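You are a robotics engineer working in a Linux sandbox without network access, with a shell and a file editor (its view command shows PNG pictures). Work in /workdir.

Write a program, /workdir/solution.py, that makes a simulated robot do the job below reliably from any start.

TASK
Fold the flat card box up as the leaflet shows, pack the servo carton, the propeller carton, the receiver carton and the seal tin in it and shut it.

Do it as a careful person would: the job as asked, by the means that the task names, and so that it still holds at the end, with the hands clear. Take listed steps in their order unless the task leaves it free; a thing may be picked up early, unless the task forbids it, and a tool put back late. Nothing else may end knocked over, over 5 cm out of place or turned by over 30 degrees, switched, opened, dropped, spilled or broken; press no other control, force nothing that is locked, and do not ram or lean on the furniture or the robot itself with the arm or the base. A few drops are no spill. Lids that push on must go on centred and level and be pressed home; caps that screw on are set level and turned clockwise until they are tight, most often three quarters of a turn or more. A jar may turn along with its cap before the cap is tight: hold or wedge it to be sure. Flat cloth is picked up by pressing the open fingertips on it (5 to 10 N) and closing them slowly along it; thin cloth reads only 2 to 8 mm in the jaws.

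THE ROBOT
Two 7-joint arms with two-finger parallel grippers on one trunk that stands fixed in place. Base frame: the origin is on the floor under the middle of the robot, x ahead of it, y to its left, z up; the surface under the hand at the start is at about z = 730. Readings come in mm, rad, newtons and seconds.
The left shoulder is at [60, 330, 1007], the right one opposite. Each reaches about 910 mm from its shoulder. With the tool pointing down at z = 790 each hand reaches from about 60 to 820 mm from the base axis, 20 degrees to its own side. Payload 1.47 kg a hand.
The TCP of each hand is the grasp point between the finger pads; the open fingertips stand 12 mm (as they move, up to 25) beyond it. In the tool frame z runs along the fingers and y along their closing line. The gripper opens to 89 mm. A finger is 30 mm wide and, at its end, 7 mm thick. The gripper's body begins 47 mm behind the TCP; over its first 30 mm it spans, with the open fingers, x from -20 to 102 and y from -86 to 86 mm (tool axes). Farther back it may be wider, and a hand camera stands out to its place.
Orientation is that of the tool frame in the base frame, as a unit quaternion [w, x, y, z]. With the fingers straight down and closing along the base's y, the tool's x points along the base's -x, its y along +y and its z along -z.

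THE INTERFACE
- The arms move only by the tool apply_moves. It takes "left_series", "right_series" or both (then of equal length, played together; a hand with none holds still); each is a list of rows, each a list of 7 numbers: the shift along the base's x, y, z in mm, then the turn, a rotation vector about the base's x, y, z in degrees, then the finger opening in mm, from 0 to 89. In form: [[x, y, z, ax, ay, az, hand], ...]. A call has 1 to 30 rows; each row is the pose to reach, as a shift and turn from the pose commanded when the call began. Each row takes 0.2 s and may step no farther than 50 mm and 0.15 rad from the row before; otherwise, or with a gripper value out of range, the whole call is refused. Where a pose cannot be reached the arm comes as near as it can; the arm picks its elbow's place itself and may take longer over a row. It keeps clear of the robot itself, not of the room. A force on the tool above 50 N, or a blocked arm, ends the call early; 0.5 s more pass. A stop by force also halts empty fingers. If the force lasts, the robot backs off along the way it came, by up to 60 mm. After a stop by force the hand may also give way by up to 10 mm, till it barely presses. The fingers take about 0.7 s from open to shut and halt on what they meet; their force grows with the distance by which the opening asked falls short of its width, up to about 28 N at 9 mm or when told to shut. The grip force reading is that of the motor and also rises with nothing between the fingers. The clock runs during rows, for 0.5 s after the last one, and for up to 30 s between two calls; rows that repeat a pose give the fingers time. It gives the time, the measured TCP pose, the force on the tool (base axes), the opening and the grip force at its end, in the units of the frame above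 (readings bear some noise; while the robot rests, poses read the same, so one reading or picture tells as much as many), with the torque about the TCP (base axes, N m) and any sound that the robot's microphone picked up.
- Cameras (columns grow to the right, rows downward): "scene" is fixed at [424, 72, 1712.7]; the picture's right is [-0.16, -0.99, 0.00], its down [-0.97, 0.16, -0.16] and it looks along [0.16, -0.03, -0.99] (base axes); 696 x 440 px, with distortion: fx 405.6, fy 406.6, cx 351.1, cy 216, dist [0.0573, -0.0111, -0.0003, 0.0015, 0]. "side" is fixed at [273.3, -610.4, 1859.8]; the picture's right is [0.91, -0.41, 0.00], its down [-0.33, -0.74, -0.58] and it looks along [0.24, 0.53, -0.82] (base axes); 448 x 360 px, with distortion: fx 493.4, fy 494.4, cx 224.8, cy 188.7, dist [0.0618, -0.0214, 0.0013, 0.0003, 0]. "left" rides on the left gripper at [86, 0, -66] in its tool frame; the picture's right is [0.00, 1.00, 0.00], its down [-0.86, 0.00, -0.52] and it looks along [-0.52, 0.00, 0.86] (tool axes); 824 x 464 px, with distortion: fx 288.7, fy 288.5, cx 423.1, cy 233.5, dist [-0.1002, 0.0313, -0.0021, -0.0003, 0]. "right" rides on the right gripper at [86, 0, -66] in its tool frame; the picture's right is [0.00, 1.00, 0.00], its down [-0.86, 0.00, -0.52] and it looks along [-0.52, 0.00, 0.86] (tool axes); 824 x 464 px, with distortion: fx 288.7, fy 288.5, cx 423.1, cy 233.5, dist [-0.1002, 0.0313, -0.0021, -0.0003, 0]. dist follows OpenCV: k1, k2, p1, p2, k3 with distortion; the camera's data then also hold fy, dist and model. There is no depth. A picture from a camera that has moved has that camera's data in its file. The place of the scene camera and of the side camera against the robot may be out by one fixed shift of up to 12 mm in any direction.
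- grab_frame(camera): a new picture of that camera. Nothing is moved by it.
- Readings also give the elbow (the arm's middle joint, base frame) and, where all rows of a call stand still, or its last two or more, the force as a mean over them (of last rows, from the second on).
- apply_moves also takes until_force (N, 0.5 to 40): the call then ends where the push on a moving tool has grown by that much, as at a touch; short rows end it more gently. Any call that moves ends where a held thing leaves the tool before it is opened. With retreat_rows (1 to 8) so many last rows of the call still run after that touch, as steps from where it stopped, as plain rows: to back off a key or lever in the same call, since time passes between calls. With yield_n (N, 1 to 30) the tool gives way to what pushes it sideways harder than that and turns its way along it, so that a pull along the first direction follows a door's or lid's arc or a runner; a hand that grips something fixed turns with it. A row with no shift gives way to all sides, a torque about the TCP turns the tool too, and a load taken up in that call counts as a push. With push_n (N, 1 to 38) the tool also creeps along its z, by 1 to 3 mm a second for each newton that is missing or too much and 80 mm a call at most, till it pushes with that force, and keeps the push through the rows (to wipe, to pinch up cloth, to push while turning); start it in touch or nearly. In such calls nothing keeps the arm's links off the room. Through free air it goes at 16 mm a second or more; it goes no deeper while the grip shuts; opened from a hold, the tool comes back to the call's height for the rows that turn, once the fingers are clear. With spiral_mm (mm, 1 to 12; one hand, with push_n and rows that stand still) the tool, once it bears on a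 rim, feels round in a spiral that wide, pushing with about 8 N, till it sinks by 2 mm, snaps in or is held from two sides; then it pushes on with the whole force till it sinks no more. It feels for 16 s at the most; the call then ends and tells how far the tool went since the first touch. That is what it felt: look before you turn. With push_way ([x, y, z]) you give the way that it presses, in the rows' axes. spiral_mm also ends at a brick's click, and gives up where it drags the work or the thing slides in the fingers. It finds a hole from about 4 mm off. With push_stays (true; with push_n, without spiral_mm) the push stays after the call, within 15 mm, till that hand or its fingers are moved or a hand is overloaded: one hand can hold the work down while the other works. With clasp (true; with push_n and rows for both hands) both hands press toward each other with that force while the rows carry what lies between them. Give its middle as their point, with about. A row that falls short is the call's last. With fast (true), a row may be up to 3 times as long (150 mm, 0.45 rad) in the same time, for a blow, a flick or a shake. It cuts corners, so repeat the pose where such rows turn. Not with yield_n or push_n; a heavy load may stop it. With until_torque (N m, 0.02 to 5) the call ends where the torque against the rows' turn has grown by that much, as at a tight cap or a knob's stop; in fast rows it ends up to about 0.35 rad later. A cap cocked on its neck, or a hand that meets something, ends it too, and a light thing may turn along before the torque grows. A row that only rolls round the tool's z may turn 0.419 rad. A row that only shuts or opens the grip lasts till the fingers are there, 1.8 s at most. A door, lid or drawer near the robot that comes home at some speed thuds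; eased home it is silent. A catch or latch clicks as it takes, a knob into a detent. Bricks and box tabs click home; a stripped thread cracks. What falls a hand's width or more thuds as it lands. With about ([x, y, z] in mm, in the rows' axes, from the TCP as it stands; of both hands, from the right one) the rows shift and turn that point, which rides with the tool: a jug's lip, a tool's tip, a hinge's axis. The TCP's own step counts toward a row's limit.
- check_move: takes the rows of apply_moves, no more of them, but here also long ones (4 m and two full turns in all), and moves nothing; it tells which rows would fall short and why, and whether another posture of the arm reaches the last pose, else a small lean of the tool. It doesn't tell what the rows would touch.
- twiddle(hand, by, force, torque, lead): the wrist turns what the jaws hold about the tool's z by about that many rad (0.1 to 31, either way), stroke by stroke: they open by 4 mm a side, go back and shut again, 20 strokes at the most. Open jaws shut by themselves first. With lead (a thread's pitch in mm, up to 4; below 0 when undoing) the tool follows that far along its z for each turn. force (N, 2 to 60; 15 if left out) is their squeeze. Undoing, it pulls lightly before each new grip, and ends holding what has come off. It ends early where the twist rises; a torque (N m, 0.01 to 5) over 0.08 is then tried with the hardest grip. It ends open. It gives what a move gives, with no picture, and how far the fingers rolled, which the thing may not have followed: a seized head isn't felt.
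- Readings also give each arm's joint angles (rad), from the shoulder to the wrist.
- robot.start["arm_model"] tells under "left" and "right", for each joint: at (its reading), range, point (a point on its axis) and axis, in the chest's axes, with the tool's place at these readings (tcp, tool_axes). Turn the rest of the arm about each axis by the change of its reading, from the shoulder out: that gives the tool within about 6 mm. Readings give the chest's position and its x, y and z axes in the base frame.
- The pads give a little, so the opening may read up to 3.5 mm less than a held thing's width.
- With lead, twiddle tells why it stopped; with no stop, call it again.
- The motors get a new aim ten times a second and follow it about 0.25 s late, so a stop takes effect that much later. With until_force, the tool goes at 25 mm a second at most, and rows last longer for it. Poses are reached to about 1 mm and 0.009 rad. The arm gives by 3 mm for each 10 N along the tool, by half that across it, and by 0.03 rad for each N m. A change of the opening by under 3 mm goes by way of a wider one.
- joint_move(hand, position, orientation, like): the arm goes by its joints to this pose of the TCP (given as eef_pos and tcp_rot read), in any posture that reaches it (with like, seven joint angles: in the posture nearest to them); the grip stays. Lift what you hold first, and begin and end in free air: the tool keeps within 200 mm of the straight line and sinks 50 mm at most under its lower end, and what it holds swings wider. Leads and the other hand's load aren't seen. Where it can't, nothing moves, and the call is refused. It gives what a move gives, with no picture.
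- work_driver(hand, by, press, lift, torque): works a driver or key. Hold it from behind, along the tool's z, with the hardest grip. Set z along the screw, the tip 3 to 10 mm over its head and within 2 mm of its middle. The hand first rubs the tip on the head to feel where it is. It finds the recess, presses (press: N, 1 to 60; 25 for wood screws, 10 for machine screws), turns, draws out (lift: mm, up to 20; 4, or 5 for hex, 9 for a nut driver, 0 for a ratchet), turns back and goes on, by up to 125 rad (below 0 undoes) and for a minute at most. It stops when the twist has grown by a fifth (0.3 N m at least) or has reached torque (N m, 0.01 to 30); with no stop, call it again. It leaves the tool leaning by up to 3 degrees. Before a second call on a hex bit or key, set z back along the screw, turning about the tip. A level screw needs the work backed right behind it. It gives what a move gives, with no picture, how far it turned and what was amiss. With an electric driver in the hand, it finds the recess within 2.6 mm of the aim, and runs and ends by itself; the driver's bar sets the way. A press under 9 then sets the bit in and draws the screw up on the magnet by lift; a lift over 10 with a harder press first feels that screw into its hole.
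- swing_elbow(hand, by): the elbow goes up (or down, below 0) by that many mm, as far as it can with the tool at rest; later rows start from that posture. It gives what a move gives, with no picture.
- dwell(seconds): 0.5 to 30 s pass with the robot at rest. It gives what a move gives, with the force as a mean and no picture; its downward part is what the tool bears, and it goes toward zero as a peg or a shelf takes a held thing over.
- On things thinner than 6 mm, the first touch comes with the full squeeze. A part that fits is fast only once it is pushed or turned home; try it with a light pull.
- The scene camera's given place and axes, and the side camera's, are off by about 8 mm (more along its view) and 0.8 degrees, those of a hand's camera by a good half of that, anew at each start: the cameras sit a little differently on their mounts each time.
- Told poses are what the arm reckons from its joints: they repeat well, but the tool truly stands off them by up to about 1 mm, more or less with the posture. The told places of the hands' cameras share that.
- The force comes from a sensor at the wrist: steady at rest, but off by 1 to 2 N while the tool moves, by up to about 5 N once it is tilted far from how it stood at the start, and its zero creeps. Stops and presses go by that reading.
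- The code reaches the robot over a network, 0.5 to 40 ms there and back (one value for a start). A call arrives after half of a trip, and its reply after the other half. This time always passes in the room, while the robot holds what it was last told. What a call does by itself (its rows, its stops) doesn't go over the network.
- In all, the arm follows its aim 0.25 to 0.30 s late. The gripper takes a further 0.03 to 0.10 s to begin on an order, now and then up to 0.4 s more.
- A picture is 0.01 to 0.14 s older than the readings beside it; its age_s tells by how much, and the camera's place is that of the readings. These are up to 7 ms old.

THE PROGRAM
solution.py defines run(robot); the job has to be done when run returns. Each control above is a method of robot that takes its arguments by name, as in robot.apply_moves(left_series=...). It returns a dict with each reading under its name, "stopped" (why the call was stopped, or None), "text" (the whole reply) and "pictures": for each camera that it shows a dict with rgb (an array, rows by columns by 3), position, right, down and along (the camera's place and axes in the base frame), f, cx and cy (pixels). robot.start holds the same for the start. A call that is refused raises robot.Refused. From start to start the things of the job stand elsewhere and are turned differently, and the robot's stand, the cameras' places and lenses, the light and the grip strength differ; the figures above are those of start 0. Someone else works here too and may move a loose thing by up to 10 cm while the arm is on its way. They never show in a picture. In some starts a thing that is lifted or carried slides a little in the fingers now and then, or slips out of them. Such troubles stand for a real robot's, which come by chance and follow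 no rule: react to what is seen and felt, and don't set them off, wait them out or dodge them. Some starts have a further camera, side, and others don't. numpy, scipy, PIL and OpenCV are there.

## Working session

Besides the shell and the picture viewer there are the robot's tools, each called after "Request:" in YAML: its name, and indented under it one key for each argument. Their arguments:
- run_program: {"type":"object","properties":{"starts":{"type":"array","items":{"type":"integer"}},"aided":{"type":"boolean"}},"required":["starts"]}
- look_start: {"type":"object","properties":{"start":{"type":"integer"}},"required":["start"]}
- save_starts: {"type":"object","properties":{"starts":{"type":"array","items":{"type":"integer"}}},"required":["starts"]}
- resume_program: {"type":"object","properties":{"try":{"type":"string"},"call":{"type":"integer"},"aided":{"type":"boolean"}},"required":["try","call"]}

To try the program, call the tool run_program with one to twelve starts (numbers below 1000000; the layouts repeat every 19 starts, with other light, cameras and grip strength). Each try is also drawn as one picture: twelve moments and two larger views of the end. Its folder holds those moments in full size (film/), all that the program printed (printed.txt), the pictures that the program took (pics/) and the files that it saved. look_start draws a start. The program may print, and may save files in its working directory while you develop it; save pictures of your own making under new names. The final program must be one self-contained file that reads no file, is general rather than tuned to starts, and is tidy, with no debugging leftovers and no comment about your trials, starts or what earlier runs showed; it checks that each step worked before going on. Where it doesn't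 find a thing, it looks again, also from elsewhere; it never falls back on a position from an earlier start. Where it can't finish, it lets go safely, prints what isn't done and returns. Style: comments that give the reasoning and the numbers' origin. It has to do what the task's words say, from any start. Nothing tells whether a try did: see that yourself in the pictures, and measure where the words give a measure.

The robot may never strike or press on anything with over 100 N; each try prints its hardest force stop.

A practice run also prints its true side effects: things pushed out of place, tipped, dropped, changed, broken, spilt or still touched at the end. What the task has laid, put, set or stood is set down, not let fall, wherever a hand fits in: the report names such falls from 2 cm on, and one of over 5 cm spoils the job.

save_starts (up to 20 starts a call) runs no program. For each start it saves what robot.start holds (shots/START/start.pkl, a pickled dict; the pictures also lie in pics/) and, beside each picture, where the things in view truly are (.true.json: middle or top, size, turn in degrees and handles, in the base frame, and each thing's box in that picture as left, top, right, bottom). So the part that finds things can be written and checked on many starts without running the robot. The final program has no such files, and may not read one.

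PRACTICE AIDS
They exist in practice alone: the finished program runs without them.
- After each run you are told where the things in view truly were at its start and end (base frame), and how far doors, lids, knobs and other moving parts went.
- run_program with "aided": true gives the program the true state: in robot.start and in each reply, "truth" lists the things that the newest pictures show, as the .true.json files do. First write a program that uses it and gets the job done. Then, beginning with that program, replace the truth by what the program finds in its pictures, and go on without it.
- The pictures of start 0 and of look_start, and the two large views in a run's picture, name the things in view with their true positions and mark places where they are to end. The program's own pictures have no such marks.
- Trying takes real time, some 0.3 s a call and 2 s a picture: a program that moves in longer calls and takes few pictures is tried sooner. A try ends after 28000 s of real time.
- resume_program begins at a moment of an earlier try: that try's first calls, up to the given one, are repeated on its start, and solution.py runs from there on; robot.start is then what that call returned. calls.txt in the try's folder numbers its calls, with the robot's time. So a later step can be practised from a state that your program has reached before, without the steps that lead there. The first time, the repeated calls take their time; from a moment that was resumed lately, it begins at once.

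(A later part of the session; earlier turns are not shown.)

Request:
run_program:
  starts: [58,59,61,66,68,70,72,57,60,62,63,64]

```text
start 58: the program ran to its end; ended at 956 s after 416 calls; force stops 0; side effects: none; picture: runs/050_start58/film.png
truly, at the start (base frame, mm): flat card box middle [379.0, 185.0, 731.0], turned -65.0 degrees; servo carton middle [433.0, -2.0, 740.0], turned -69.0 degrees; flat card box inside top [381.0, 186.0, 733.0], turned -65.0 degrees; propeller carton middle [681.0, 25.0, 739.0], turned -58.0 degrees; receiver carton middle [455.0, -104.0, 739.0], turned -79.0 degrees; seal tin middle [568.0, -75.0, 739.0], turned 131.0 degrees; flat card box back wall middle [471.0, 227.0, 731.0], turned to -0.0 degrees (shut 90.0, open 0.0); flat card box left back ear middle [425.0, 325.0, 731.0], turned to 0.0 degrees (shut 90.0, open 0.0); flat card box left side middle [334.0, 284.0, 731.0], turned to -0.0 degrees (shut 90.0, open 0.0); flat card box lid middle [558.0, 267.0, 731.0], turned to 0.0 degrees (shut 90.0, open 0.0); flat card box left lid wing middle [519.0, 357.0, 731.0], turned to 0.0 degrees (shut 90.0, open 0.0); flat card box right back ear middle [515.0, 129.0, 731.0], turned to 0.0 degrees (shut 90.0, open 0.0); blue test plug middle [437.0, 417.0, 736.0], turned 90.0 degrees; flat card box right side middle [425.0, 87.0, 731.0], turned to 0.0 degrees (shut 90.0, open 0.0); flat card box front wall middle [288.0, 143.0, 731.0], turned to -0.0 degrees (shut 90.0, open 0.0); flat card box right lid wing middle [601.0, 180.0, 731.0], turned to 0.0 degrees (shut 90.0, open 0.0)
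truly, at the end (base frame, mm): flat card box middle [421.0, 110.0, 731.0], turned -90.0 degrees; servo carton middle [394.0, 143.0, 743.0], turned 180.0 degrees; flat card box inside top [423.0, 110.0, 733.0], turned -90.0 degrees; propeller carton middle [453.0, 76.0, 742.0], turned -90.0 degrees; receiver carton middle [395.0, 78.0, 742.0], turned 179.0 degrees; seal tin middle [452.0, 145.0, 742.0], turned 104.0 degrees; flat card box right lid wing middle [426.0, 30.0, 761.0], turned to 89.3 degrees (shut 90.0, open 0.0); flat card box left lid wing middle [426.0, 189.0, 761.0], turned to 92.6 degrees (shut 90.0, open 0.0); flat card box right side middle [421.0, 26.0, 756.0], turned to 89.7 degrees (shut 90.0, open 0.0); flat card box left side middle [422.0, 194.0, 756.0], turned to 89.5 degrees (shut 90.0, open 0.0); flat card box right back ear middle [495.0, 53.0, 756.0], turned to 89.4 degrees (shut 90.0, open 0.0); flat card box left back ear middle [495.0, 167.0, 756.0], turned to 89.4 degrees (shut 90.0, open 0.0); flat card box lid middle [429.0, 110.0, 779.0], turned to 92.9 degrees (shut 90.0, open 0.0); flat card box right front ear middle [348.0, 55.0, 756.0], turned to 89.6 degrees (shut 90.0, open 0.0); flat card box left front ear middle [348.0, 165.0, 756.0], turned to 89.6 degrees (shut 90.0, open 0.0); flat card box wall top middle [348.0, 110.0, 780.0], turned to 87.2 degrees (shut 90.0, open 0.0)
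truly, parts that move: flat card box back wall turns from 90 (shut) to 0 (open) degrees: -0 at the start, -0.1 to 90.5 on the way, 87.4 at the end; flat card box left back ear turns from 90 (shut) to 0 (open) degrees: 0 at the start, -36.1 to 151.7 on the way, 89.4 at the end; flat card box left side turns from 90 (shut) to 0 (open) degrees: -0 at the start, -0 to 148.5 on the way, 89.5 at the end; flat card box lid turns from 90 (shut) to 0 (open) degrees: 0 at the start, -0.5 to 93 on the way, 92.9 at the end; flat card box left lid wing turns from 90 (shut) to 0 (open) degrees: 0 at the start, 0 to 154.7 on the way, 92.6 at the end; flat card box right back ear turns from 90 (shut) to 0 (open) degrees: 0 at the start, -27.9 to 152.5 on the way, 89.4 at the end; flat card box right side turns from 90 (shut) to 0 (open) degrees: 0 at the start, 0 to 146.7 on the way, 89.7 at the end; flat card box front wall turns from 90 (shut) to 0 (open) degrees: -0 at the start, -0 to 90.6 on the way, 89.4 at the end
The box is folded, packed and shut.

start 59: the program ran to its end; ended at 911 s after 393 calls; force stops 0; side effects: none; picture: runs/050_start59/film.png
truly, at the start (base frame, mm): flat card box middle [426.0, 51.0, 731.0], turned -115.0 degrees; servo carton middle [343.0, -259.0, 740.0], turned -4.0 degrees; flat card box inside top [428.0, 50.0, 733.0], turned -115.0 degrees; propeller carton middle [467.0, -161.0, 739.0], turned 172.0 degrees; receiver carton middle [529.0, -191.0, 739.0], turned -86.0 degrees; seal tin middle [675.0, -186.0, 739.0], turned 40.0 degrees; flat card box left side middle [472.0, 149.0, 731.0], turned to 0.0 degrees (shut 90.0, open 0.0); flat card box left front ear middle [378.0, 192.0, 731.0], turned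 to -0.0 degrees (shut 90.0, open 0.0); club t-shirt middle [516.0, -484.0, 732.0], its own corners (two of the hem, then the upper outer ends) [[271.0, -339.0, 732.0], [300.0, -671.0, 732.0], [653.0, -726.0, 733.0], [609.0, -223.0, 733.0]], the middle of its top edge [718.0, -467.0, 732.0], 100% lying open; flat card box front wall middle [335.0, 93.0, 731.0], turned to -0.0 degrees (shut 90.0, open 0.0); flat card box left back ear middle [562.0, 107.0, 731.0], turned to 0.0 degrees (shut 90.0, open 0.0); flat card box back wall middle [518.0, 9.0, 731.0], turned to -0.0 degrees (shut 90.0, open 0.0); flat card box wall top middle [310.0, 104.0, 731.0], turned to -0.0 degrees (shut 90.0, open 0.0); flat card box inner wall middle [285.0, 116.0, 731.0], turned to 0.0 degrees (shut 90.0, open 0.0); flat card box right side middle [381.0, -48.0, 731.0], turned to 0.0 degrees (shut 90.0, open 0.0); blue test plug middle [437.0, 317.0, 736.0], turned 90.0 degrees
truly, at the end (base frame, mm): flat card box middle [426.0, 51.0, 731.0], turned -90.0 degrees; servo carton middle [396.0, 20.0, 743.0], turned 0.0 degrees; flat card box inside top [427.0, 51.0, 733.0], turned -90.0 degrees; propeller carton middle [455.0, 87.0, 742.0], turned 179.0 degrees; receiver carton middle [396.0, 84.0, 742.0], turned -180.0 degrees; seal tin middle [454.0, 18.0, 742.0], turned 33.0 degrees; flat card box right lid wing middle [429.0, -29.0, 762.0], turned to 89.4 degrees (shut 90.0, open 0.0); flat card box left lid wing middle [430.0, 130.0, 762.0], turned to 92.7 degrees (shut 90.0, open 0.0); flat card box right side middle [425.0, -33.0, 756.0], turned to 89.5 degrees (shut 90.0, open 0.0); flat card box left side middle [426.0, 135.0, 756.0], turned to 89.6 degrees (shut 90.0,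 open 0.0); flat card box lid middle [433.0, 51.0, 780.0], turned to 92.4 degrees (shut 90.0, open 0.0); flat card box right front ear middle [352.0, -3.0, 756.0], turned to 89.6 degrees (shut 90.0, open 0.0); flat card box right back ear middle [499.0, -6.0, 756.0], turned to 89.4 degrees (shut 90.0, open 0.0); flat card box left back ear middle [499.0, 108.0, 756.0], turned to 89.4 degrees (shut 90.0, open 0.0); flat card box left front ear middle [353.0, 106.0, 756.0], turned to 89.6 degrees (shut 90.0, open 0.0); flat card box wall top middle [352.0, 52.0, 780.0], turned to 86.9 degrees (shut 90.0, open 0.0)
truly, parts that move: flat card box left side turns from 90 (shut) to 0 (open) degrees: 0 at the start, 0 to 147.5 on the way, 89.6 at the end; flat card box left front ear turns from 90 (shut) to 0 (open) degrees: -0 at the start, -31.7 to 149.7 on the way, 89.6 at the end; flat card box front wall turns from 90 (shut) to 0 (open) degrees: -0 at the start, -0 to 90.6 on the way, 89.4 at the end; flat card box left back ear turns from 90 (shut) to 0 (open) degrees: 0 at the start, -31.6 to 153.6 on the way, 89.4 at the end; flat card box back wall turns from 90 (shut) to 0 (open) degrees: -0 at the start, -0.2 to 90.5 on the way, 87.3 at the end; flat card box wall top turns from 90 (shut) to 0 (open) degrees: -0 at the start, -0 to 97.5 on the way, 86.9 at the end; flat card box inner wall turns from 90 (shut) to 0 (open) degrees: 0 at the start, 0 to 108.6 on the way, 92.2 at the end; flat card box right side turns from 90 (shut) to 0 (open) degrees: 0 at the start, 0 to 147 on the way, 89.5 at the end
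The box is folded, packed and shut.

start 61: the program ran to its end; ended at 944 s after 403 calls; force stops 0; side effects: none; picture: runs/050_start61/film.png
truly, at the start (base frame, mm): flat card box middle [508.0, 176.0, 731.0], turned -105.0 degrees; servo carton middle [407.0, -118.0, 740.0], turned 108.0 degrees; flat card box inside top [509.0, 175.0, 733.0], turned -105.0 degrees; propeller carton middle [385.0, -25.0, 739.0], turned -137.0 degrees; receiver carton middle [323.0, 44.0, 739.0], turned -178.0 degrees; seal tin middle [614.0, -42.0, 739.0], turned -70.0 degrees; flat card box left side middle [536.0, 280.0, 731.0], turned to 0.0 degrees (shut 90.0, open 0.0); flat card box front wall middle [410.0, 202.0, 731.0], turned to -0.0 degrees (shut 90.0, open 0.0); flat card box left front ear middle [437.0, 307.0, 731.0], turned to -0.0 degrees (shut 90.0, open 0.0); flat card box wall top middle [384.0, 209.0, 731.0], turned to -0.0 degrees (shut 90.0, open 0.0); flat card box inner wall middle [358.0, 216.0, 731.0], turned to 0.0 degrees (shut 90.0, open 0.0); flat card box back wall middle [605.0, 150.0, 731.0], turned to -0.0 degrees (shut 90.0, open 0.0); flat card box left back ear middle [632.0, 254.0, 731.0], turned to 0.0 degrees (shut 90.0, open 0.0); flat card box right side middle [480.0, 71.0, 731.0], turned to 0.0 degrees (shut 90.0, open 0.0); flat card box right front ear middle [381.0, 98.0, 731.0], turned to -0.0 degrees (shut 90.0, open 0.0); blue test plug middle [487.0, 417.0, 736.0], turned 90.0 degrees
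truly, at the end (base frame, mm): flat card box middle [424.0, 110.0, 731.0], turned -90.0 degrees; servo carton middle [398.0, 79.0, 743.0], turned 0.0 degrees; flat card box inside top [426.0, 110.0, 733.0], turned -90.0 degrees; propeller carton middle [455.0, 146.0, 742.0], turned -180.0 degrees; receiver carton middle [397.0, 142.0, 742.0], turned -180.0 degrees; seal tin middle [455.0, 76.0, 742.0], turned -101.0 degrees; flat card box right lid wing middle [429.0, 31.0, 760.0], turned to 91.4 degrees (shut 90.0, open 0.0); flat card box left lid wing middle [429.0, 189.0, 760.0], turned to 93.7 degrees (shut 90.0, open 0.0); flat card box right side middle [425.0, 26.0, 756.0], turned to 89.4 degrees (shut 90.0, open 0.0); flat card box left side middle [424.0, 194.0, 756.0], turned to 89.8 degrees (shut 90.0, open 0.0); flat card box right back ear middle [498.0, 53.0, 756.0], turned to 89.4 degrees (shut 90.0, open 0.0); flat card box left back ear middle [498.0, 167.0, 756.0], turned to 89.4 degrees (shut 90.0, open 0.0); flat card box lid middle [432.0, 110.0, 779.0], turned to 93.2 degrees (shut 90.0, open 0.0); flat card box right front ear middle [351.0, 55.0, 756.0], turned to 89.6 degrees (shut 90.0, open 0.0); flat card box left front ear middle [351.0, 165.0, 756.0], turned to 89.6 degrees (shut 90.0, open 0.0); flat card box wall top middle [351.0, 110.0, 780.0], turned to 85.4 degrees (shut 90.0, open 0.0)
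truly, parts that move: flat card box left side turns from 90 (shut) to 0 (open) degrees: 0 at the start, 0 to 147.4 on the way, 89.8 at the end; flat card box front wall turns from 90 (shut) to 0 (open) degrees: -0 at the start, -0 to 90.5 on the way, 89.4 at the end; flat card box left front ear turns from 90 (shut) to 0 (open) degrees: -0 at the start, -31.5 to 148.2 on the way, 89.6 at the end; flat card box wall top turns from 90 (shut) to 0 (open) degrees: -0 at the start, -0 to 97.3 on the way, 85.4 at the end; flat card box inner wall turns from 90 (shut) to 0 (open) degrees: 0 at the start, 0 to 109.8 on the way, 93.7 at the end; flat card box back wall turns from 90 (shut) to 0 (open) degrees: -0 at the start, -0.3 to 90.5 on the way, 87.4 at the end; flat card box left back ear turns from 90 (shut) to 0 (open) degrees: 0 at the start, -31.4 to 150.3 on the way, 89.4 at the end; flat card box right side turns from 90 (shut) to 0 (open) degrees: 0 at the start, 0 to 145 on the way, 89.4 at the end
The box is folded, packed and shut.

start 66: the program ran to its end; ended at 950 s after 411 calls; force stops 0; side effects: none; picture: runs/050_start66/film.png
truly, at the start (base frame, mm): flat card box middle [506.0, 58.0, 731.0], turned -116.0 degrees; servo carton middle [453.0, -274.0, 740.0], turned 111.0 degrees; flat card box inside top [507.0, 57.0, 733.0], turned -116.0 degrees; propeller carton middle [515.0, -193.0, 739.0], turned 39.0 degrees; receiver carton middle [349.0, -206.0, 739.0], turned -68.0 degrees; seal tin middle [704.0, -228.0, 739.0], turned -36.0 degrees; flat card box front wall middle [415.0, 101.0, 731.0], turned to -0.0 degrees (shut 90.0, open 0.0); flat card box right side middle [458.0, -40.0, 731.0], turned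 to 0.0 degrees (shut 90.0, open 0.0); flat card box right front ear middle [366.0, 5.0, 731.0], turned to -0.0 degrees (shut 90.0, open 0.0); flat card box wall top middle [390.0, 113.0, 731.0], turned to -0.0 degrees (shut 90.0, open 0.0); flat card box inner wall middle [366.0, 125.0, 731.0], turned to 0.0 degrees (shut 90.0, open 0.0); flat card box back wall middle [596.0, 14.0, 731.0], turned to -0.0 degrees (shut 90.0, open 0.0); flat card box left side middle [553.0, 155.0, 731.0], turned to 0.0 degrees (shut 90.0, open 0.0); flat card box right back ear middle [549.0, -83.0, 731.0], turned to 0.0 degrees (shut 90.0, open 0.0); flat card box left front ear middle [460.0, 199.0, 731.0], turned to -0.0 degrees (shut 90.0, open 0.0); flat card box left back ear middle [643.0, 111.0, 731.0], turned to 0.0 degrees (shut 90.0, open 0.0)
truly, at the end (base frame, mm): flat card box middle [427.0, 54.0, 731.0], turned -90.0 degrees; servo carton middle [400.0, 20.0, 743.0], turned 180.0 degrees; flat card box inside top [429.0, 54.0, 733.0], turned -90.0 degrees; propeller carton middle [461.0, 87.0, 742.0], turned 0.0 degrees; receiver carton middle [401.0, 85.0, 742.0], turned 0.0 degrees; seal tin middle [459.0, 18.0, 742.0], turned -50.0 degrees; flat card box right lid wing middle [430.0, -27.0, 762.0], turned to 87.9 degrees (shut 90.0, open 0.0); flat card box left lid wing middle [432.0, 132.0, 762.0], turned to 93.6 degrees (shut 90.0, open 0.0); flat card box left side middle [428.0, 138.0, 756.0], turned to 89.6 degrees (shut 90.0, open 0.0); flat card box right side middle [426.0, -30.0, 756.0], turned to 90.0 degrees (shut 90.0, open 0.0); flat card box lid middle [434.0, 54.0, 780.0], turned to 92.3 degrees (shut 90.0, open 0.0); flat card box right back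 ear middle [500.0, -4.0, 755.0], turned to 89.6 degrees (shut 90.0, open 0.0); flat card box left back ear middle [501.0, 110.0, 756.0], turned to 89.4 degrees (shut 90.0, open 0.0); flat card box left front ear middle [354.0, 109.0, 756.0], turned to 89.6 degrees (shut 90.0, open 0.0); flat card box right front ear middle [353.0, 0.0, 756.0], turned to 89.6 degrees (shut 90.0, open 0.0); blue test plug middle [487.0, 267.0, 736.0], turned 90.0 degrees
truly, parts that move: flat card box front wall turns from 90 (shut) to 0 (open) degrees: -0 at the start, -0 to 90.6 on the way, 89.4 at the end; flat card box right side turns from 90 (shut) to 0 (open) degrees: 0 at the start, 0 to 145.3 on the way, 90 at the end; flat card box right front ear turns from 90 (shut) to 0 (open) degrees: -0 at the start, -25.8 to 150.4 on the way, 89.6 at the end; flat card box wall top turns from 90 (shut) to 0 (open) degrees: -0 at the start, -0 to 97.6 on the way, 85 at the end; flat card box inner wall turns from 90 (shut) to 0 (open) degrees: 0 at the start, 0 to 109.1 on the way, 94.1 at the end; flat card box back wall turns from 90 (shut) to 0 (open) degrees: -0 at the start, -0.4 to 90.5 on the way, 87.4 at the end; flat card box left side turns from 90 (shut) to 0 (open) degrees: 0 at the start, 0 to 148.1 on the way, 89.6 at the end; flat card box right back ear turns from 90 (shut) to 0 (open) degrees: 0 at the start, -25.7 to 153.6 on the way, 89.6 at the end
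Trying again: stopped in row 13 (right hand): the held thing left the tool; the commanded pose is now the measured one
The box is folded, packed and shut.

start 68: the program ran to its end; ended at 930 s after 405 calls; force stops 0; side effects: none; picture: runs/050_start68/film.png
truly, at the start (base frame, mm): flat card box middle [343.0, 236.0, 731.0], turned -90.0 degrees; servo carton middle [265.0, 47.0, 740.0], turned -35.0 degrees; flat card box inside top [345.0, 236.0, 733.0], turned -90.0 degrees; propeller carton middle [432.0, -2.0, 739.0], turned 174.0 degrees; receiver carton middle [538.0, 17.0, 739.0], turned 46.0 degrees; seal tin middle [624.0, 4.0, 739.0], turned -127.0 degrees; blue test plug middle [437.0, 467.0, 736.0], turned 90.0 degrees; club t-shirt middle [516.0, -334.0, 732.0], its own corners (two of the hem, then the upper outer ends) [[271.0, -189.0, 732.0], [300.0, -521.0, 732.0], [653.0, -576.0, 733.0], [609.0, -73.0, 733.0]], the middle of its top edge [718.0, -317.0, 732.0], 100% lying open; blue test plug middle [437.0, 513.0, 736.0], turned 90.0 degrees; flat card box left back ear middle [443.0, 345.0, 731.0], turned to 0.0 degrees (shut 90.0, open 0.0); yellow test plug middle [437.0, 562.0, 736.0], turned 90.0 degrees; flat card box left lid wing middle [542.0, 335.0, 731.0], turned to 0.0 degrees (shut 90.0, open 0.0); blue test lead middle [342.0, 490.0, 733.0]; yellow test plug middle [437.0, 608.0, 736.0], turned 90.0 degrees; flat card box left side middle [343.0, 345.0, 731.0], turned to 0.0 degrees (shut 90.0, open 0.0); yellow test lead middle [342.0, 585.0, 733.0]
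truly, at the end (base frame, mm): flat card box middle [423.0, 110.0, 731.0], turned -90.0 degrees; servo carton middle [397.0, 79.0, 743.0], turned 180.0 degrees; flat card box inside top [425.0, 110.0, 733.0], turned -90.0 degrees; propeller carton middle [455.0, 145.0, 742.0], turned 90.0 degrees; receiver carton middle [397.0, 142.0, 742.0], turned 0.0 degrees; seal tin middle [454.0, 75.0, 742.0], turned -157.0 degrees; flat card box right lid wing middle [427.0, 31.0, 760.0], turned to 90.5 degrees (shut 90.0, open 0.0); flat card box left lid wing middle [428.0, 188.0, 760.0], turned to 94.4 degrees (shut 90.0, open 0.0); flat card box left side middle [423.0, 194.0, 756.0], turned to 89.8 degrees (shut 90.0, open 0.0); flat card box right side middle [423.0, 26.0, 756.0], turned to 89.9 degrees (shut 90.0, open 0.0); flat card box left back ear middle [497.0, 167.0, 756.0], turned to 89.4 degrees (shut 90.0, open 0.0); flat card box right back ear middle [497.0, 53.0, 756.0], turned to 89.5 degrees (shut 90.0, open 0.0); flat card box lid middle [430.0, 110.0, 778.0], turned to 93.3 degrees (shut 90.0, open 0.0); flat card box right front ear middle [350.0, 55.0, 756.0], turned to 89.6 degrees (shut 90.0, open 0.0); flat card box left front ear middle [350.0, 165.0, 756.0], turned to 89.6 degrees (shut 90.0, open 0.0); flat card box wall top middle [350.0, 110.0, 780.0], turned to 85.4 degrees (shut 90.0, open 0.0)
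truly, parts that move: flat card box left back ear turns from 90 (shut) to 0 (open) degrees: 0 at the start, -28.2 to 153.4 on the way, 89.4 at the end; flat card box left lid wing turns from 90 (shut) to 0 (open) degrees: 0 at the start, 0 to 157.7 on the way, 94.4 at the end; flat card box left side turns from 90 (shut) to 0 (open) degrees: 0 at the start, 0 to 146.8 on the way, 89.8 at the end; flat card box left front ear turns from 90 (shut) to 0 (open) degrees: -0 at the start, -28.3 to 148.9 on the way, 89.6 at the end; flat card box back wall turns from 90 (shut) to 0 (open) degrees: -0 at the start, -0.2 to 90.5 on the way, 87.4 at the end; flat card box right side turns from 90 (shut) to 0 (open) degrees: 0 at the start, 0 to 146.7 on the way, 89.9 at the end; flat card box right back ear turns from 90 (shut) to 0 (open) degrees: 0 at the start, -27.9 to 154 on the way, 89.5 at the end; flat card box right front ear turns from 90 (shut) to 0 (open) degrees: -0 at the start, -27.9 to 149.7 on the way, 89.6 at the end
The box is folded, packed and shut.

start 70: the program ran to its end; ended at 932 s after 403 calls; force stops 0; side effects: none; picture: runs/050_start70/film.png
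truly, at the start (base frame, mm): flat card box middle [354.0, 197.0, 731.0], turned -96.0 degrees; servo carton middle [310.0, -108.0, 740.0], turned -161.0 degrees; flat card box inside top [356.0, 197.0, 733.0], turned -96.0 degrees; propeller carton middle [560.0, -27.0, 739.0], turned 33.0 degrees; receiver carton middle [434.0, -79.0, 739.0], turned -30.0 degrees; seal tin middle [649.0, 51.0, 739.0], turned -96.0 degrees; flat card box left side middle [366.0, 304.0, 731.0], turned to 0.0 degrees (shut 90.0, open 0.0); flat card box back wall middle [455.0, 186.0, 731.0], turned to -0.0 degrees (shut 90.0, open 0.0); flat card box left back ear middle [466.0, 293.0, 731.0], turned to 0.0 degrees (shut 90.0, open 0.0); flat card box front wall middle [254.0, 208.0, 731.0], turned to -0.0 degrees (shut 90.0, open 0.0); flat card box left front ear middle [265.0, 315.0, 731.0], turned to -0.0 degrees (shut 90.0, open 0.0); flat card box right side middle [342.0, 89.0, 731.0], turned to 0.0 degrees (shut 90.0, open 0.0); flat card box lid middle [549.0, 175.0, 731.0], turned to -0.0 degrees (shut 90.0, open 0.0); flat card box right back ear middle [442.0, 78.0, 731.0], turned to 0.0 degrees (shut 90.0, open 0.0); flat card box left lid wing middle [563.0, 272.0, 731.0], turned to 0.0 degrees (shut 90.0, open 0.0); flat card box wall top middle [227.0, 211.0, 731.0], turned to -0.0 degrees (shut 90.0, open 0.0)
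truly, at the end (base frame, mm): flat card box middle [425.0, 109.0, 731.0], turned -90.0 degrees; servo carton middle [397.0, 77.0, 743.0], turned -180.0 degrees; flat card box inside top [426.0, 109.0, 733.0], turned -90.0 degrees; propeller carton middle [456.0, 143.0, 742.0], turned 0.0 degrees; receiver carton middle [398.0, 140.0, 742.0], turned 0.0 degrees; seal tin middle [456.0, 74.0, 742.0], turned -157.0 degrees; flat card box right lid wing middle [429.0, 30.0, 760.0], turned to 90.8 degrees (shut 90.0, open 0.0); flat card box left lid wing middle [429.0, 187.0, 760.0], turned to 93.7 degrees (shut 90.0, open 0.0); flat card box right side middle [425.0, 25.0, 756.0], turned to 89.5 degrees (shut 90.0, open 0.0); flat card box left side middle [425.0, 193.0, 756.0], turned to 89.4 degrees (shut 90.0, open 0.0); flat card box right back ear middle [498.0, 52.0, 756.0], turned to 89.4 degrees (shut 90.0, open 0.0); flat card box left back ear middle [498.0, 166.0, 756.0], turned to 89.4 degrees (shut 90.0, open 0.0); flat card box lid middle [432.0, 109.0, 779.0], turned to 93.2 degrees (shut 90.0, open 0.0); flat card box left front ear middle [351.0, 164.0, 756.0], turned to 89.6 degrees (shut 90.0, open 0.0); flat card box right front ear middle [351.0, 54.0, 756.0], turned to 89.6 degrees (shut 90.0, open 0.0); flat card box wall top middle [351.0, 109.0, 780.0], turned to 84.8 degrees (shut 90.0, open 0.0)
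truly, parts that move: flat card box left side turns from 90 (shut) to 0 (open) degrees: 0 at the start, 0 to 147.2 on the way, 89.4 at the end; flat card box back wall turns from 90 (shut) to 0 (open) degrees: -0 at the start, -0.1 to 90.5 on the way, 87.4 at the end; flat card box left back ear turns from 90 (shut) to 0 (open) degrees: 0 at the start, -30.5 to 151.5 on the way, 89.4 at the end; flat card box front wall turns from 90 (shut) to 0 (open) degrees: -0 at the start, -0 to 90.5 on the way, 89.4 at the end; flat card box left front ear turns from 90 (shut) to 0 (open) degrees: -0 at the start, -30.6 to 147.9 on the way, 89.6 at the end; flat card box right side turns from 90 (shut) to 0 (open) degrees: 0 at the start, 0 to 146.7 on the way, 89.5 at the end; flat card box lid turns from 90 (shut) to 0 (open) degrees: -0 at the start, -0.6 to 93.2 on the way, 93.2 at the end; flat card box right back ear turns from 90 (shut) to 0 (open) degrees: 0 at the start, -27.9 to 154.9 on the way, 89.4 at the end
The box is folded, packed and shut.

start 72: the program ran to its end; ended at 966 s after 425 calls; force stops 0; side effects: none; picture: runs/050_start72/film.png
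truly, at the start (base frame, mm): flat card box middle [497.0, 269.0, 731.0], turned -107.0 degrees; servo carton middle [311.0, 117.0, 740.0], turned -35.0 degrees; flat card box inside top [499.0, 269.0, 733.0], turned -107.0 degrees; propeller carton middle [398.0, -25.0, 739.0], turned 169.0 degrees; receiver carton middle [695.0, -2.0, 739.0], turned -119.0 degrees; seal tin middle [490.0, 35.0, 739.0], turned 170.0 degrees; flat card box left front ear middle [429.0, 402.0, 731.0], turned to -0.0 degrees (shut 90.0, open 0.0); blue test plug middle [487.0, 467.0, 736.0], turned 90.0 degrees; flat card box left side middle [528.0, 373.0, 731.0], turned to 0.0 degrees (shut 90.0, open 0.0); flat card box front wall middle [400.0, 298.0, 731.0], turned to -0.0 degrees (shut 90.0, open 0.0); blue test lead middle [392.0, 491.0, 733.0]; blue test plug middle [487.0, 513.0, 736.0], turned 90.0 degrees; flat card box wall top middle [374.0, 306.0, 731.0], turned to -0.0 degrees (shut 90.0, open 0.0); flat card box inner wall middle [348.0, 313.0, 731.0], turned to -0.0 degrees (shut 90.0, open 0.0); yellow test plug middle [487.0, 562.0, 736.0], turned 90.0 degrees; flat card box left back ear middle [624.0, 344.0, 731.0], turned to 0.0 degrees (shut 90.0, open 0.0)
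truly, at the end (base frame, mm): flat card box middle [425.0, 109.0, 731.0], turned -90.0 degrees; servo carton middle [399.0, 142.0, 743.0], turned 0.0 degrees; flat card box inside top [427.0, 109.0, 733.0], turned -90.0 degrees; propeller carton middle [458.0, 75.0, 742.0], turned 90.0 degrees; seal tin middle [457.0, 144.0, 742.0], turned 124.0 degrees; flat card box right lid wing middle [429.0, 29.0, 761.0], turned to 88.6 degrees (shut 90.0, open 0.0); flat card box left lid wing middle [430.0, 188.0, 761.0], turned to 93.8 degrees (shut 90.0, open 0.0); flat card box right side middle [425.0, 25.0, 756.0], turned to 89.3 degrees (shut 90.0, open 0.0); flat card box left side middle [426.0, 193.0, 756.0], turned to 89.7 degrees (shut 90.0, open 0.0); flat card box right back ear middle [498.0, 52.0, 756.0], turned to 89.4 degrees (shut 90.0, open 0.0); flat card box lid middle [432.0, 109.0, 779.0], turned to 92.7 degrees (shut 90.0, open 0.0); flat card box left back ear middle [499.0, 166.0, 756.0], turned to 89.4 degrees (shut 90.0, open 0.0); flat card box right front ear middle [352.0, 55.0, 756.0], turned to 89.6 degrees (shut 90.0, open 0.0); flat card box left front ear middle [352.0, 165.0, 756.0], turned to 89.6 degrees (shut 90.0, open 0.0); flat card box wall top middle [352.0, 110.0, 780.0], turned to 86.0 degrees (shut 90.0, open 0.0); flat card box lid flap middle [360.0, 110.0, 760.0], turned to 86.9 degrees (shut 90.0, open 0.0)
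truly, parts that move: flat card box left front ear turns from 90 (shut) to 0 (open) degrees: -0 at the start, -32.5 to 149.2 on the way, 89.6 at the end; flat card box left side turns from 90 (shut) to 0 (open) degrees: 0 at the start, 0 to 147.7 on the way, 89.7 at the end; flat card box front wall turns from 90 (shut) to 0 (open) degrees: -0 at the start, -0 to 90.6 on the way, 89.4 at the end; flat card box wall top turns from 90 (shut) to 0 (open) degrees: -0 at the start, -0 to 98.6 on the way, 86 at the end; flat card box inner wall turns from 90 (shut) to 0 (open) degrees: -0 at the start, -0 to 108.7 on the way, 93.1 at the end; flat card box left back ear turns from 90 (shut) to 0 (open) degrees: 0 at the start, -32.5 to 152.3 on the way, 89.4 at the end; flat card box back wall turns from 90 (shut) to 0 (open) degrees: -0 at the start, -0.1 to 90.5 on the way, 87.4 at the end; flat card box right side turns from 90 (shut) to 0 (open) degrees: 0 at the start, 0 to 144 on the way, 89.3 at the end
The box is folded, packed and shut.

start 57: the program ran to its end; ended at 944 s after 405 calls; force stops 0; side effects: none; picture: runs/050_start57/film.png
truly, at the start (base frame, mm): flat card box middle [508.0, 117.0, 731.0], turned -85.0 degrees; servo carton middle [469.0, -164.0, 740.0], turned -42.0 degrees; flat card box inside top [510.0, 117.0, 733.0], turned -85.0 degrees; propeller carton middle [607.0, -109.0, 739.0], turned -103.0 degrees; receiver carton middle [793.0, -35.0, 739.0], turned 106.0 degrees; seal tin middle [678.0, -80.0, 739.0], turned 170.0 degrees; flat card box front wall middle [408.0, 108.0, 731.0], turned to -0.0 degrees (shut 90.0, open 0.0); flat card box wall top middle [380.0, 106.0, 731.0], turned to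 -0.0 degrees (shut 90.0, open 0.0); flat card box left front ear middle [396.0, 216.0, 731.0], turned to -0.0 degrees (shut 90.0, open 0.0); flat card box left side middle [498.0, 225.0, 731.0], turned to 0.0 degrees (shut 90.0, open 0.0); flat card box inner wall middle [353.0, 103.0, 731.0], turned to 0.0 degrees (shut 90.0, open 0.0); flat card box right front ear middle [416.0, 0.0, 731.0], turned to -0.0 degrees (shut 90.0, open 0.0); flat card box right side middle [518.0, 10.0, 731.0], turned to 0.0 degrees (shut 90.0, open 0.0); flat card box back wall middle [608.0, 126.0, 731.0], turned to -0.0 degrees (shut 90.0, open 0.0); flat card box left back ear middle [598.0, 234.0, 731.0], turned to 0.0 degrees (shut 90.0, open 0.0); flat card box right back ear middle [618.0, 19.0, 731.0], turned to 0.0 degrees (shut 90.0, open 0.0)
truly, at the end (base frame, mm): flat card box middle [429.0, 110.0, 731.0], turned -90.0 degrees; servo carton middle [402.0, 142.0, 743.0], turned 0.0 degrees; flat card box inside top [431.0, 110.0, 733.0], turned -90.0 degrees; propeller carton middle [460.0, 143.0, 742.0], turned -91.0 degrees; receiver carton middle [402.0, 78.0, 742.0], turned 0.0 degrees; seal tin middle [460.0, 74.0, 742.0], turned 143.0 degrees; flat card box right lid wing middle [433.0, 30.0, 760.0], turned to 89.1 degrees (shut 90.0, open 0.0); flat card box left lid wing middle [433.0, 188.0, 760.0], turned to 93.3 degrees (shut 90.0, open 0.0); flat card box left side middle [429.0, 194.0, 756.0], turned to 89.6 degrees (shut 90.0, open 0.0); flat card box right side middle [429.0, 26.0, 756.0], turned to 89.5 degrees (shut 90.0, open 0.0); flat card box left back ear middle [503.0, 167.0, 756.0], turned to 89.4 degrees (shut 90.0, open 0.0); flat card box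 right back ear middle [502.0, 52.0, 756.0], turned to 89.5 degrees (shut 90.0, open 0.0); flat card box lid middle [436.0, 110.0, 779.0], turned to 93.3 degrees (shut 90.0, open 0.0); flat card box left front ear middle [356.0, 165.0, 756.0], turned to 89.6 degrees (shut 90.0, open 0.0); flat card box right front ear middle [355.0, 55.0, 756.0], turned to 89.6 degrees (shut 90.0, open 0.0); flat card box wall top middle [355.0, 110.0, 780.0], turned to 85.1 degrees (shut 90.0, open 0.0)
truly, parts that move: flat card box front wall turns from 90 (shut) to 0 (open) degrees: -0 at the start, -0 to 90.5 on the way, 89.4 at the end; flat card box wall top turns from 90 (shut) to 0 (open) degrees: -0 at the start, -0 to 98.2 on the way, 85.1 at the end; flat card box left front ear turns from 90 (shut) to 0 (open) degrees: -0 at the start, -28.2 to 149.7 on the way, 89.6 at the end; flat card box left side turns from 90 (shut) to 0 (open) degrees: 0 at the start, 0 to 146.7 on the way, 89.6 at the end; flat card box inner wall turns from 90 (shut) to 0 (open) degrees: 0 at the start, 0 to 109.3 on the way, 94 at the end; flat card box right front ear turns from 90 (shut) to 0 (open) degrees: -0 at the start, -27.9 to 150.7 on the way, 89.6 at the end; flat card box right side turns from 90 (shut) to 0 (open) degrees: 0 at the start, 0 to 146.5 on the way, 89.5 at the end; flat card box back wall turns from 90 (shut) to 0 (open) degrees: -0 at the start, -0.4 to 90.5 on the way, 87.4 at the end
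The box is folded, packed and shut.

start 60: the program ran to its end; ended at 985 s after 431 calls; force stops 0; side effects: none; picture: runs/050_start60/film.png
truly, at the start (base frame, mm): flat card box middle [399.0, 28.0, 731.0], turned -99.0 degrees; servo carton middle [384.0, -225.0, 740.0], turned 179.0 degrees; flat card box inside top [401.0, 28.0, 733.0], turned -99.0 degrees; propeller carton middle [438.0, -156.0, 739.0], turned -107.0 degrees; receiver carton middle [551.0, -195.0, 739.0], turned 49.0 degrees; seal tin middle [712.0, -149.0, 739.0], turned -67.0 degrees; flat card box left side middle [416.0, 135.0, 731.0], turned to 0.0 degrees (shut 90.0, open 0.0); flat card box left back ear middle [515.0, 119.0, 731.0], turned to 0.0 degrees (shut 90.0, open 0.0); flat card box back wall middle [499.0, 13.0, 731.0], turned to -0.0 degrees (shut 90.0, open 0.0); flat card box left front ear middle [315.0, 151.0, 731.0], turned to -0.0 degrees (shut 90.0, open 0.0); blue test plug middle [487.0, 267.0, 736.0], turned 90.0 degrees; flat card box front wall middle [300.0, 44.0, 731.0], turned to -0.0 degrees (shut 90.0, open 0.0); flat card box left lid wing middle [611.0, 94.0, 731.0], turned to 0.0 degrees (shut 90.0, open 0.0); blue test lead middle [392.0, 291.0, 733.0]; flat card box wall top middle [273.0, 48.0, 731.0], turned to -0.0 degrees (shut 90.0, open 0.0); blue test plug middle [487.0, 313.0, 736.0], turned 90.0 degrees
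truly, at the end (base frame, mm): flat card box middle [426.0, 27.0, 731.0], turned -90.0 degrees; servo carton middle [401.0, 58.0, 743.0], turned -180.0 degrees; flat card box inside top [428.0, 27.0, 733.0], turned -90.0 degrees; propeller carton middle [460.0, 61.0, 742.0], turned -90.0 degrees; receiver carton middle [401.0, -6.0, 742.0], turned 0.0 degrees; seal tin middle [460.0, -9.0, 742.0], turned -91.0 degrees; flat card box left lid wing middle [431.0, 105.0, 760.0], turned to 94.0 degrees (shut 90.0, open 0.0); flat card box right lid wing middle [431.0, -53.0, 760.0], turned to 88.0 degrees (shut 90.0, open 0.0); flat card box left side middle [426.0, 111.0, 756.0], turned to 89.7 degrees (shut 90.0, open 0.0); flat card box right side middle [426.0, -57.0, 756.0], turned to 89.9 degrees (shut 90.0, open 0.0); flat card box left back ear middle [500.0, 84.0, 756.0], turned to 89.4 degrees (shut 90.0, open 0.0); flat card box lid middle [434.0, 27.0, 779.0], turned to 93.3 degrees (shut 90.0, open 0.0); flat card box left front ear middle [353.0, 82.0, 756.0], turned to 89.6 degrees (shut 90.0, open 0.0); flat card box right back ear middle [500.0, -30.0, 756.0], turned to 89.5 degrees (shut 90.0, open 0.0); flat card box right front ear middle [353.0, -28.0, 756.0], turned to 89.6 degrees (shut 90.0, open 0.0); flat card box wall top middle [353.0, 27.0, 780.0], turned to 86.9 degrees (shut 90.0, open 0.0)
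truly, parts that move: flat card box left side turns from 90 (shut) to 0 (open) degrees: 0 at the start, 0 to 147.4 on the way, 89.7 at the end; flat card box left back ear turns from 90 (shut) to 0 (open) degrees: 0 at the start, -31.4 to 150.8 on the way, 89.4 at the end; flat card box back wall turns from 90 (shut) to 0 (open) degrees: -0 at the start, -0.3 to 90.5 on the way, 87.4 at the end; flat card box left front ear turns from 90 (shut) to 0 (open) degrees: -0 at the start, -31.5 to 150.3 on the way, 89.6 at the end; flat card box front wall turns from 90 (shut) to 0 (open) degrees: -0 at the start, -0 to 90.6 on the way, 89.4 at the end; flat card box left lid wing turns from 90 (shut) to 0 (open) degrees: 0 at the start, 0 to 157.1 on the way, 94 at the end; flat card box wall top turns from 90 (shut) to 0 (open) degrees: -0 at the start, -0 to 98 on the way, 86.9 at the end; flat card box right side turns from 90 (shut) to 0 (open) degrees: 0 at the start, 0 to 146.7 on the way, 89.9 at the end
Trying again: stopped in row 7 (right hand): the held thing left the tool; the commanded pose is now the measured one
The box is folded, packed and shut.

start 62: the program ran to its end; ended at 942 s after 409 calls; force stops 0; side effects: none; picture: runs/050_start62/film.png
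truly, at the start (base frame, mm): flat card box middle [424.0, 156.0, 731.0], turned -75.0 degrees; servo carton middle [282.0, -158.0, 740.0], turned 179.0 degrees; flat card box inside top [426.0, 156.0, 733.0], turned -75.0 degrees; propeller carton middle [406.0, -58.0, 739.0], turned -86.0 degrees; receiver carton middle [595.0, 0.0, 739.0], turned 20.0 degrees; seal tin middle [561.0, -84.0, 739.0], turned -161.0 degrees; flat card box left side middle [396.0, 260.0, 731.0], turned to 0.0 degrees (shut 90.0, open 0.0); flat card box back wall middle [522.0, 182.0, 731.0], turned to -0.0 degrees (shut 90.0, open 0.0); flat card box front wall middle [327.0, 130.0, 731.0], turned to -0.0 degrees (shut 90.0, open 0.0); flat card box left back ear middle [493.0, 286.0, 731.0], turned to 0.0 degrees (shut 90.0, open 0.0); flat card box right side middle [453.0, 52.0, 731.0], turned to 0.0 degrees (shut 90.0, open 0.0); flat card box wall top middle [301.0, 123.0, 731.0], turned to 0.0 degrees (shut 90.0, open 0.0); flat card box left front ear middle [297.0, 234.0, 731.0], turned to -0.0 degrees (shut 90.0, open 0.0); flat card box right back ear middle [549.0, 78.0, 731.0], turned to 0.0 degrees (shut 90.0, open 0.0); flat card box inner wall middle [275.0, 116.0, 731.0], turned to 0.0 degrees (shut 90.0, open 0.0); flat card box right front ear middle [354.0, 25.0, 731.0], turned to -0.0 degrees (shut 90.0, open 0.0)
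truly, at the end (base frame, mm): flat card box middle [422.0, 110.0, 731.0], turned -90.0 degrees; servo carton middle [393.0, 144.0, 743.0], turned -180.0 degrees; flat card box inside top [424.0, 110.0, 733.0], turned -90.0 degrees; propeller carton middle [453.0, 148.0, 742.0], turned -90.0 degrees; receiver carton middle [393.0, 81.0, 742.0], turned 1.0 degrees; seal tin middle [452.0, 76.0, 742.0], turned 169.0 degrees; flat card box right lid wing middle [426.0, 30.0, 760.0], turned to 87.8 degrees (shut 90.0, open 0.0); flat card box left lid wing middle [426.0, 189.0, 760.0], turned to 93.1 degrees (shut 90.0, open 0.0); flat card box right side middle [422.0, 26.0, 756.0], turned to 89.8 degrees (shut 90.0, open 0.0); flat card box left side middle [422.0, 195.0, 756.0], turned to 89.8 degrees (shut 90.0, open 0.0); flat card box right back ear middle [495.0, 53.0, 756.0], turned to 89.5 degrees (shut 90.0, open 0.0); flat card box left back ear middle [496.0, 167.0, 756.0], turned to 89.4 degrees (shut 90.0, open 0.0); flat card box lid middle [429.0, 110.0, 779.0], turned to 93.3 degrees (shut 90.0, open 0.0); flat card box right front ear middle [348.0, 56.0, 756.0], turned to 89.6 degrees (shut 90.0, open 0.0); flat card box left front ear middle [349.0, 166.0, 756.0], turned to 89.6 degrees (shut 90.0, open 0.0); blue test plug middle [437.0, 367.0, 736.0], turned 90.0 degrees
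truly, parts that move: flat card box left side turns from 90 (shut) to 0 (open) degrees: 0 at the start, 0 to 148.2 on the way, 89.8 at the end; flat card box back wall turns from 90 (shut) to 0 (open) degrees: -0 at the start, -0.6 to 90.5 on the way, 87.4 at the end; flat card box front wall turns from 90 (shut) to 0 (open) degrees: -0 at the start, -0 to 90.6 on the way, 89.4 at the end; flat card box left back ear turns from 90 (shut) to 0 (open) degrees: 0 at the start, -34.8 to 152.8 on the way, 89.4 at the end; flat card box right side turns from 90 (shut) to 0 (open) degrees: 0 at the start, 0 to 146.6 on the way, 89.8 at the end; flat card box wall top turns from 90 (shut) to 0 (open) degrees: 0 at the start, 0 to 97.4 on the way, 85.1 at the end; flat card box left front ear turns from 90 (shut) to 0 (open) degrees: -0 at the start, -34.9 to 150.2 on the way, 89.6 at the end; flat card box right back ear turns from 90 (shut) to 0 (open) degrees: 0 at the start, -27.9 to 154.7 on the way, 89.5 at the end
The box is folded, packed and shut.

start 63: the program ran to its end; ended at 930 s after 395 calls; force stops 0; side effects: none; picture: runs/050_start63/film.png
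truly, at the start (base frame, mm): flat card box middle [447.0, 163.0, 731.0], turned -96.0 degrees; servo carton middle [294.0, -159.0, 740.0], turned 65.0 degrees; flat card box inside top [449.0, 163.0, 733.0], turned -96.0 degrees; propeller carton middle [355.0, -16.0, 739.0], turned -174.0 degrees; receiver carton middle [474.0, -173.0, 739.0], turned 169.0 degrees; seal tin middle [563.0, -130.0, 739.0], turned 88.0 degrees; flat card box left side middle [459.0, 271.0, 731.0], turned to 0.0 degrees (shut 90.0, open 0.0); flat card box back wall middle [547.0, 152.0, 731.0], turned to -0.0 degrees (shut 90.0, open 0.0); flat card box left back ear middle [559.0, 259.0, 731.0], turned to 0.0 degrees (shut 90.0, open 0.0); flat card box front wall middle [347.0, 175.0, 731.0], turned to -0.0 degrees (shut 90.0, open 0.0); flat card box left front ear middle [357.0, 282.0, 731.0], turned to -0.0 degrees (shut 90.0, open 0.0); flat card box right side middle [435.0, 56.0, 731.0], turned to 0.0 degrees (shut 90.0, open 0.0); flat card box lid middle [642.0, 141.0, 731.0], turned to 0.0 degrees (shut 90.0, open 0.0); blue test plug middle [437.0, 367.0, 736.0], turned 90.0 degrees; flat card box left lid wing middle [656.0, 238.0, 731.0], turned to 0.0 degrees (shut 90.0, open 0.0); flat card box right back ear middle [534.0, 45.0, 731.0], turned to 0.0 degrees (shut 90.0, open 0.0)
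truly, at the end (base frame, mm): flat card box middle [424.0, 110.0, 731.0], turned -90.0 degrees; servo carton middle [396.0, 142.0, 743.0], turned 0.0 degrees; flat card box inside top [426.0, 110.0, 733.0], turned -90.0 degrees; propeller carton middle [455.0, 144.0, 742.0], turned -180.0 degrees; receiver carton middle [394.0, 77.0, 742.0], turned -180.0 degrees; seal tin middle [454.0, 74.0, 742.0], turned 63.0 degrees; flat card box right lid wing middle [428.0, 30.0, 760.0], turned to 91.1 degrees (shut 90.0, open 0.0); flat card box left lid wing middle [428.0, 188.0, 760.0], turned to 94.5 degrees (shut 90.0, open 0.0); flat card box right side middle [424.0, 25.0, 756.0], turned to 89.6 degrees (shut 90.0, open 0.0); flat card box left side middle [424.0, 194.0, 756.0], turned to 89.6 degrees (shut 90.0, open 0.0); flat card box left back ear middle [497.0, 167.0, 756.0], turned to 89.4 degrees (shut 90.0, open 0.0); flat card box right back ear middle [497.0, 53.0, 756.0], turned to 89.7 degrees (shut 90.0, open 0.0); flat card box lid middle [431.0, 110.0, 779.0], turned to 93.2 degrees (shut 90.0, open 0.0); flat card box right front ear middle [351.0, 54.0, 756.0], turned to 89.6 degrees (shut 90.0, open 0.0); flat card box left front ear middle [350.0, 164.0, 756.0], turned to 89.6 degrees (shut 90.0, open 0.0); flat card box wall top middle [350.0, 109.0, 780.0], turned to 84.7 degrees (shut 90.0, open 0.0)
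truly, parts that move: flat card box left side turns from 90 (shut) to 0 (open) degrees: 0 at the start, 0 to 147.7 on the way, 89.6 at the end; flat card box back wall turns from 90 (shut) to 0 (open) degrees: -0 at the start, -0.2 to 90.5 on the way, 87.4 at the end; flat card box left back ear turns from 90 (shut) to 0 (open) degrees: 0 at the start, -32.9 to 153 on the way, 89.4 at the end; flat card box front wall turns from 90 (shut) to 0 (open) degrees: -0 at the start, -0 to 90.5 on the way, 89.4 at the end; flat card box left front ear turns from 90 (shut) to 0 (open) degrees: -0 at the start, -32.9 to 145.3 on the way, 89.6 at the end; flat card box right side turns from 90 (shut) to 0 (open) degrees: 0 at the start, 0 to 146.6 on the way, 89.6 at the end; flat card box lid turns from 90 (shut) to 0 (open) degrees: 0 at the start, -0.6 to 93.2 on the way, 93.2 at the end; flat card box left lid wing turns from 90 (shut) to 0 (open) degrees: 0 at the start, 0 to 157.7 on the way, 94.5 at the end
The box is folded, packed and shut.

start 64: the program ran to its end; ended at 982 s after 431 calls; force stops 0; side effects: none; picture: runs/050_start64/film.png
truly, at the start (base frame, mm): flat card box middle [498.0, 75.0, 731.0], turned -103.0 degrees; servo carton middle [376.0, -257.0, 740.0], turned -18.0 degrees; flat card box inside top [500.0, 75.0, 733.0], turned -103.0 degrees; propeller carton middle [422.0, -117.0, 739.0], turned -89.0 degrees; receiver carton middle [484.0, -111.0, 739.0], turned -82.0 degrees; seal tin middle [632.0, -196.0, 739.0], turned 23.0 degrees; flat card box front wall middle [400.0, 98.0, 731.0], turned to -0.0 degrees (shut 90.0, open 0.0); flat card box wall top middle [374.0, 104.0, 731.0], turned to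 -0.0 degrees (shut 90.0, open 0.0); flat card box left front ear middle [423.0, 203.0, 731.0], turned to -0.0 degrees (shut 90.0, open 0.0); flat card box left side middle [523.0, 180.0, 731.0], turned to 0.0 degrees (shut 90.0, open 0.0); flat card box inner wall middle [347.0, 110.0, 731.0], turned to -0.0 degrees (shut 90.0, open 0.0); flat card box right front ear middle [374.0, -7.0, 731.0], turned to -0.0 degrees (shut 90.0, open 0.0); blue test plug middle [487.0, 267.0, 736.0], turned 90.0 degrees; flat card box right side middle [474.0, -30.0, 731.0], turned to 0.0 degrees (shut 90.0, open 0.0); flat card box back wall middle [597.0, 52.0, 731.0], turned to -0.0 degrees (shut 90.0, open 0.0); flat card box left back ear middle [621.0, 157.0, 731.0], turned to 0.0 degrees (shut 90.0, open 0.0)
truly, at the end (base frame, mm): flat card box middle [424.0, 74.0, 731.0], turned -90.0 degrees; servo carton middle [397.0, 45.0, 743.0], turned -1.0 degrees; flat card box inside top [426.0, 74.0, 733.0], turned -90.0 degrees; propeller carton middle [456.0, 111.0, 742.0], turned -89.0 degrees; receiver carton middle [397.0, 108.0, 742.0], turned -179.0 degrees; seal tin middle [455.0, 40.0, 742.0], turned 5.0 degrees; flat card box left lid wing middle [428.0, 153.0, 761.0], turned to 93.3 degrees (shut 90.0, open 0.0); flat card box right lid wing middle [429.0, -5.0, 761.0], turned to 89.0 degrees (shut 90.0, open 0.0); flat card box left side middle [424.0, 159.0, 756.0], turned to 89.7 degrees (shut 90.0, open 0.0); flat card box right side middle [425.0, -10.0, 756.0], turned to 89.9 degrees (shut 90.0, open 0.0); blue test plug middle [487.0, 267.0, 736.0], turned 90.0 degrees; flat card box left back ear middle [498.0, 132.0, 756.0], turned to 89.4 degrees (shut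 90.0, open 0.0); flat card box lid middle [432.0, 74.0, 779.0], turned to 92.9 degrees (shut 90.0, open 0.0); flat card box right back ear middle [498.0, 18.0, 756.0], turned to 89.6 degrees (shut 90.0, open 0.0); flat card box left front ear middle [351.0, 129.0, 756.0], turned to 89.6 degrees (shut 90.0, open 0.0); blue test lead middle [392.0, 291.0, 733.0]
truly, parts that move: flat card box front wall turns from 90 (shut) to 0 (open) degrees: -0 at the start, -0 to 90.6 on the way, 89.4 at the end; flat card box wall top turns from 90 (shut) to 0 (open) degrees: -0 at the start, -0 to 97.8 on the way, 84.5 at the end; flat card box left front ear turns from 90 (shut) to 0 (open) degrees: -0 at the start, -29.5 to 150.9 on the way, 89.6 at the end; flat card box left side turns from 90 (shut) to 0 (open) degrees: 0 at the start, 0 to 147 on the way, 89.7 at the end; flat card box inner wall turns from 90 (shut) to 0 (open) degrees: -0 at the start, -0 to 110.1 on the way, 94.6 at the end; flat card box right front ear turns from 90 (shut) to 0 (open) degrees: -0 at the start, -27.9 to 150.7 on the way, 89.6 at the end; flat card box right side turns from 90 (shut) to 0 (open) degrees: 0 at the start, 0 to 146.6 on the way, 89.9 at the end; flat card box back wall turns from 90 (shut) to 0 (open) degrees: -0 at the start, -0.4 to 90.5 on the way, 87.4 at the end
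Trying again: the fingers did not shut on the seal tin
The box is folded, packed and shut.
```

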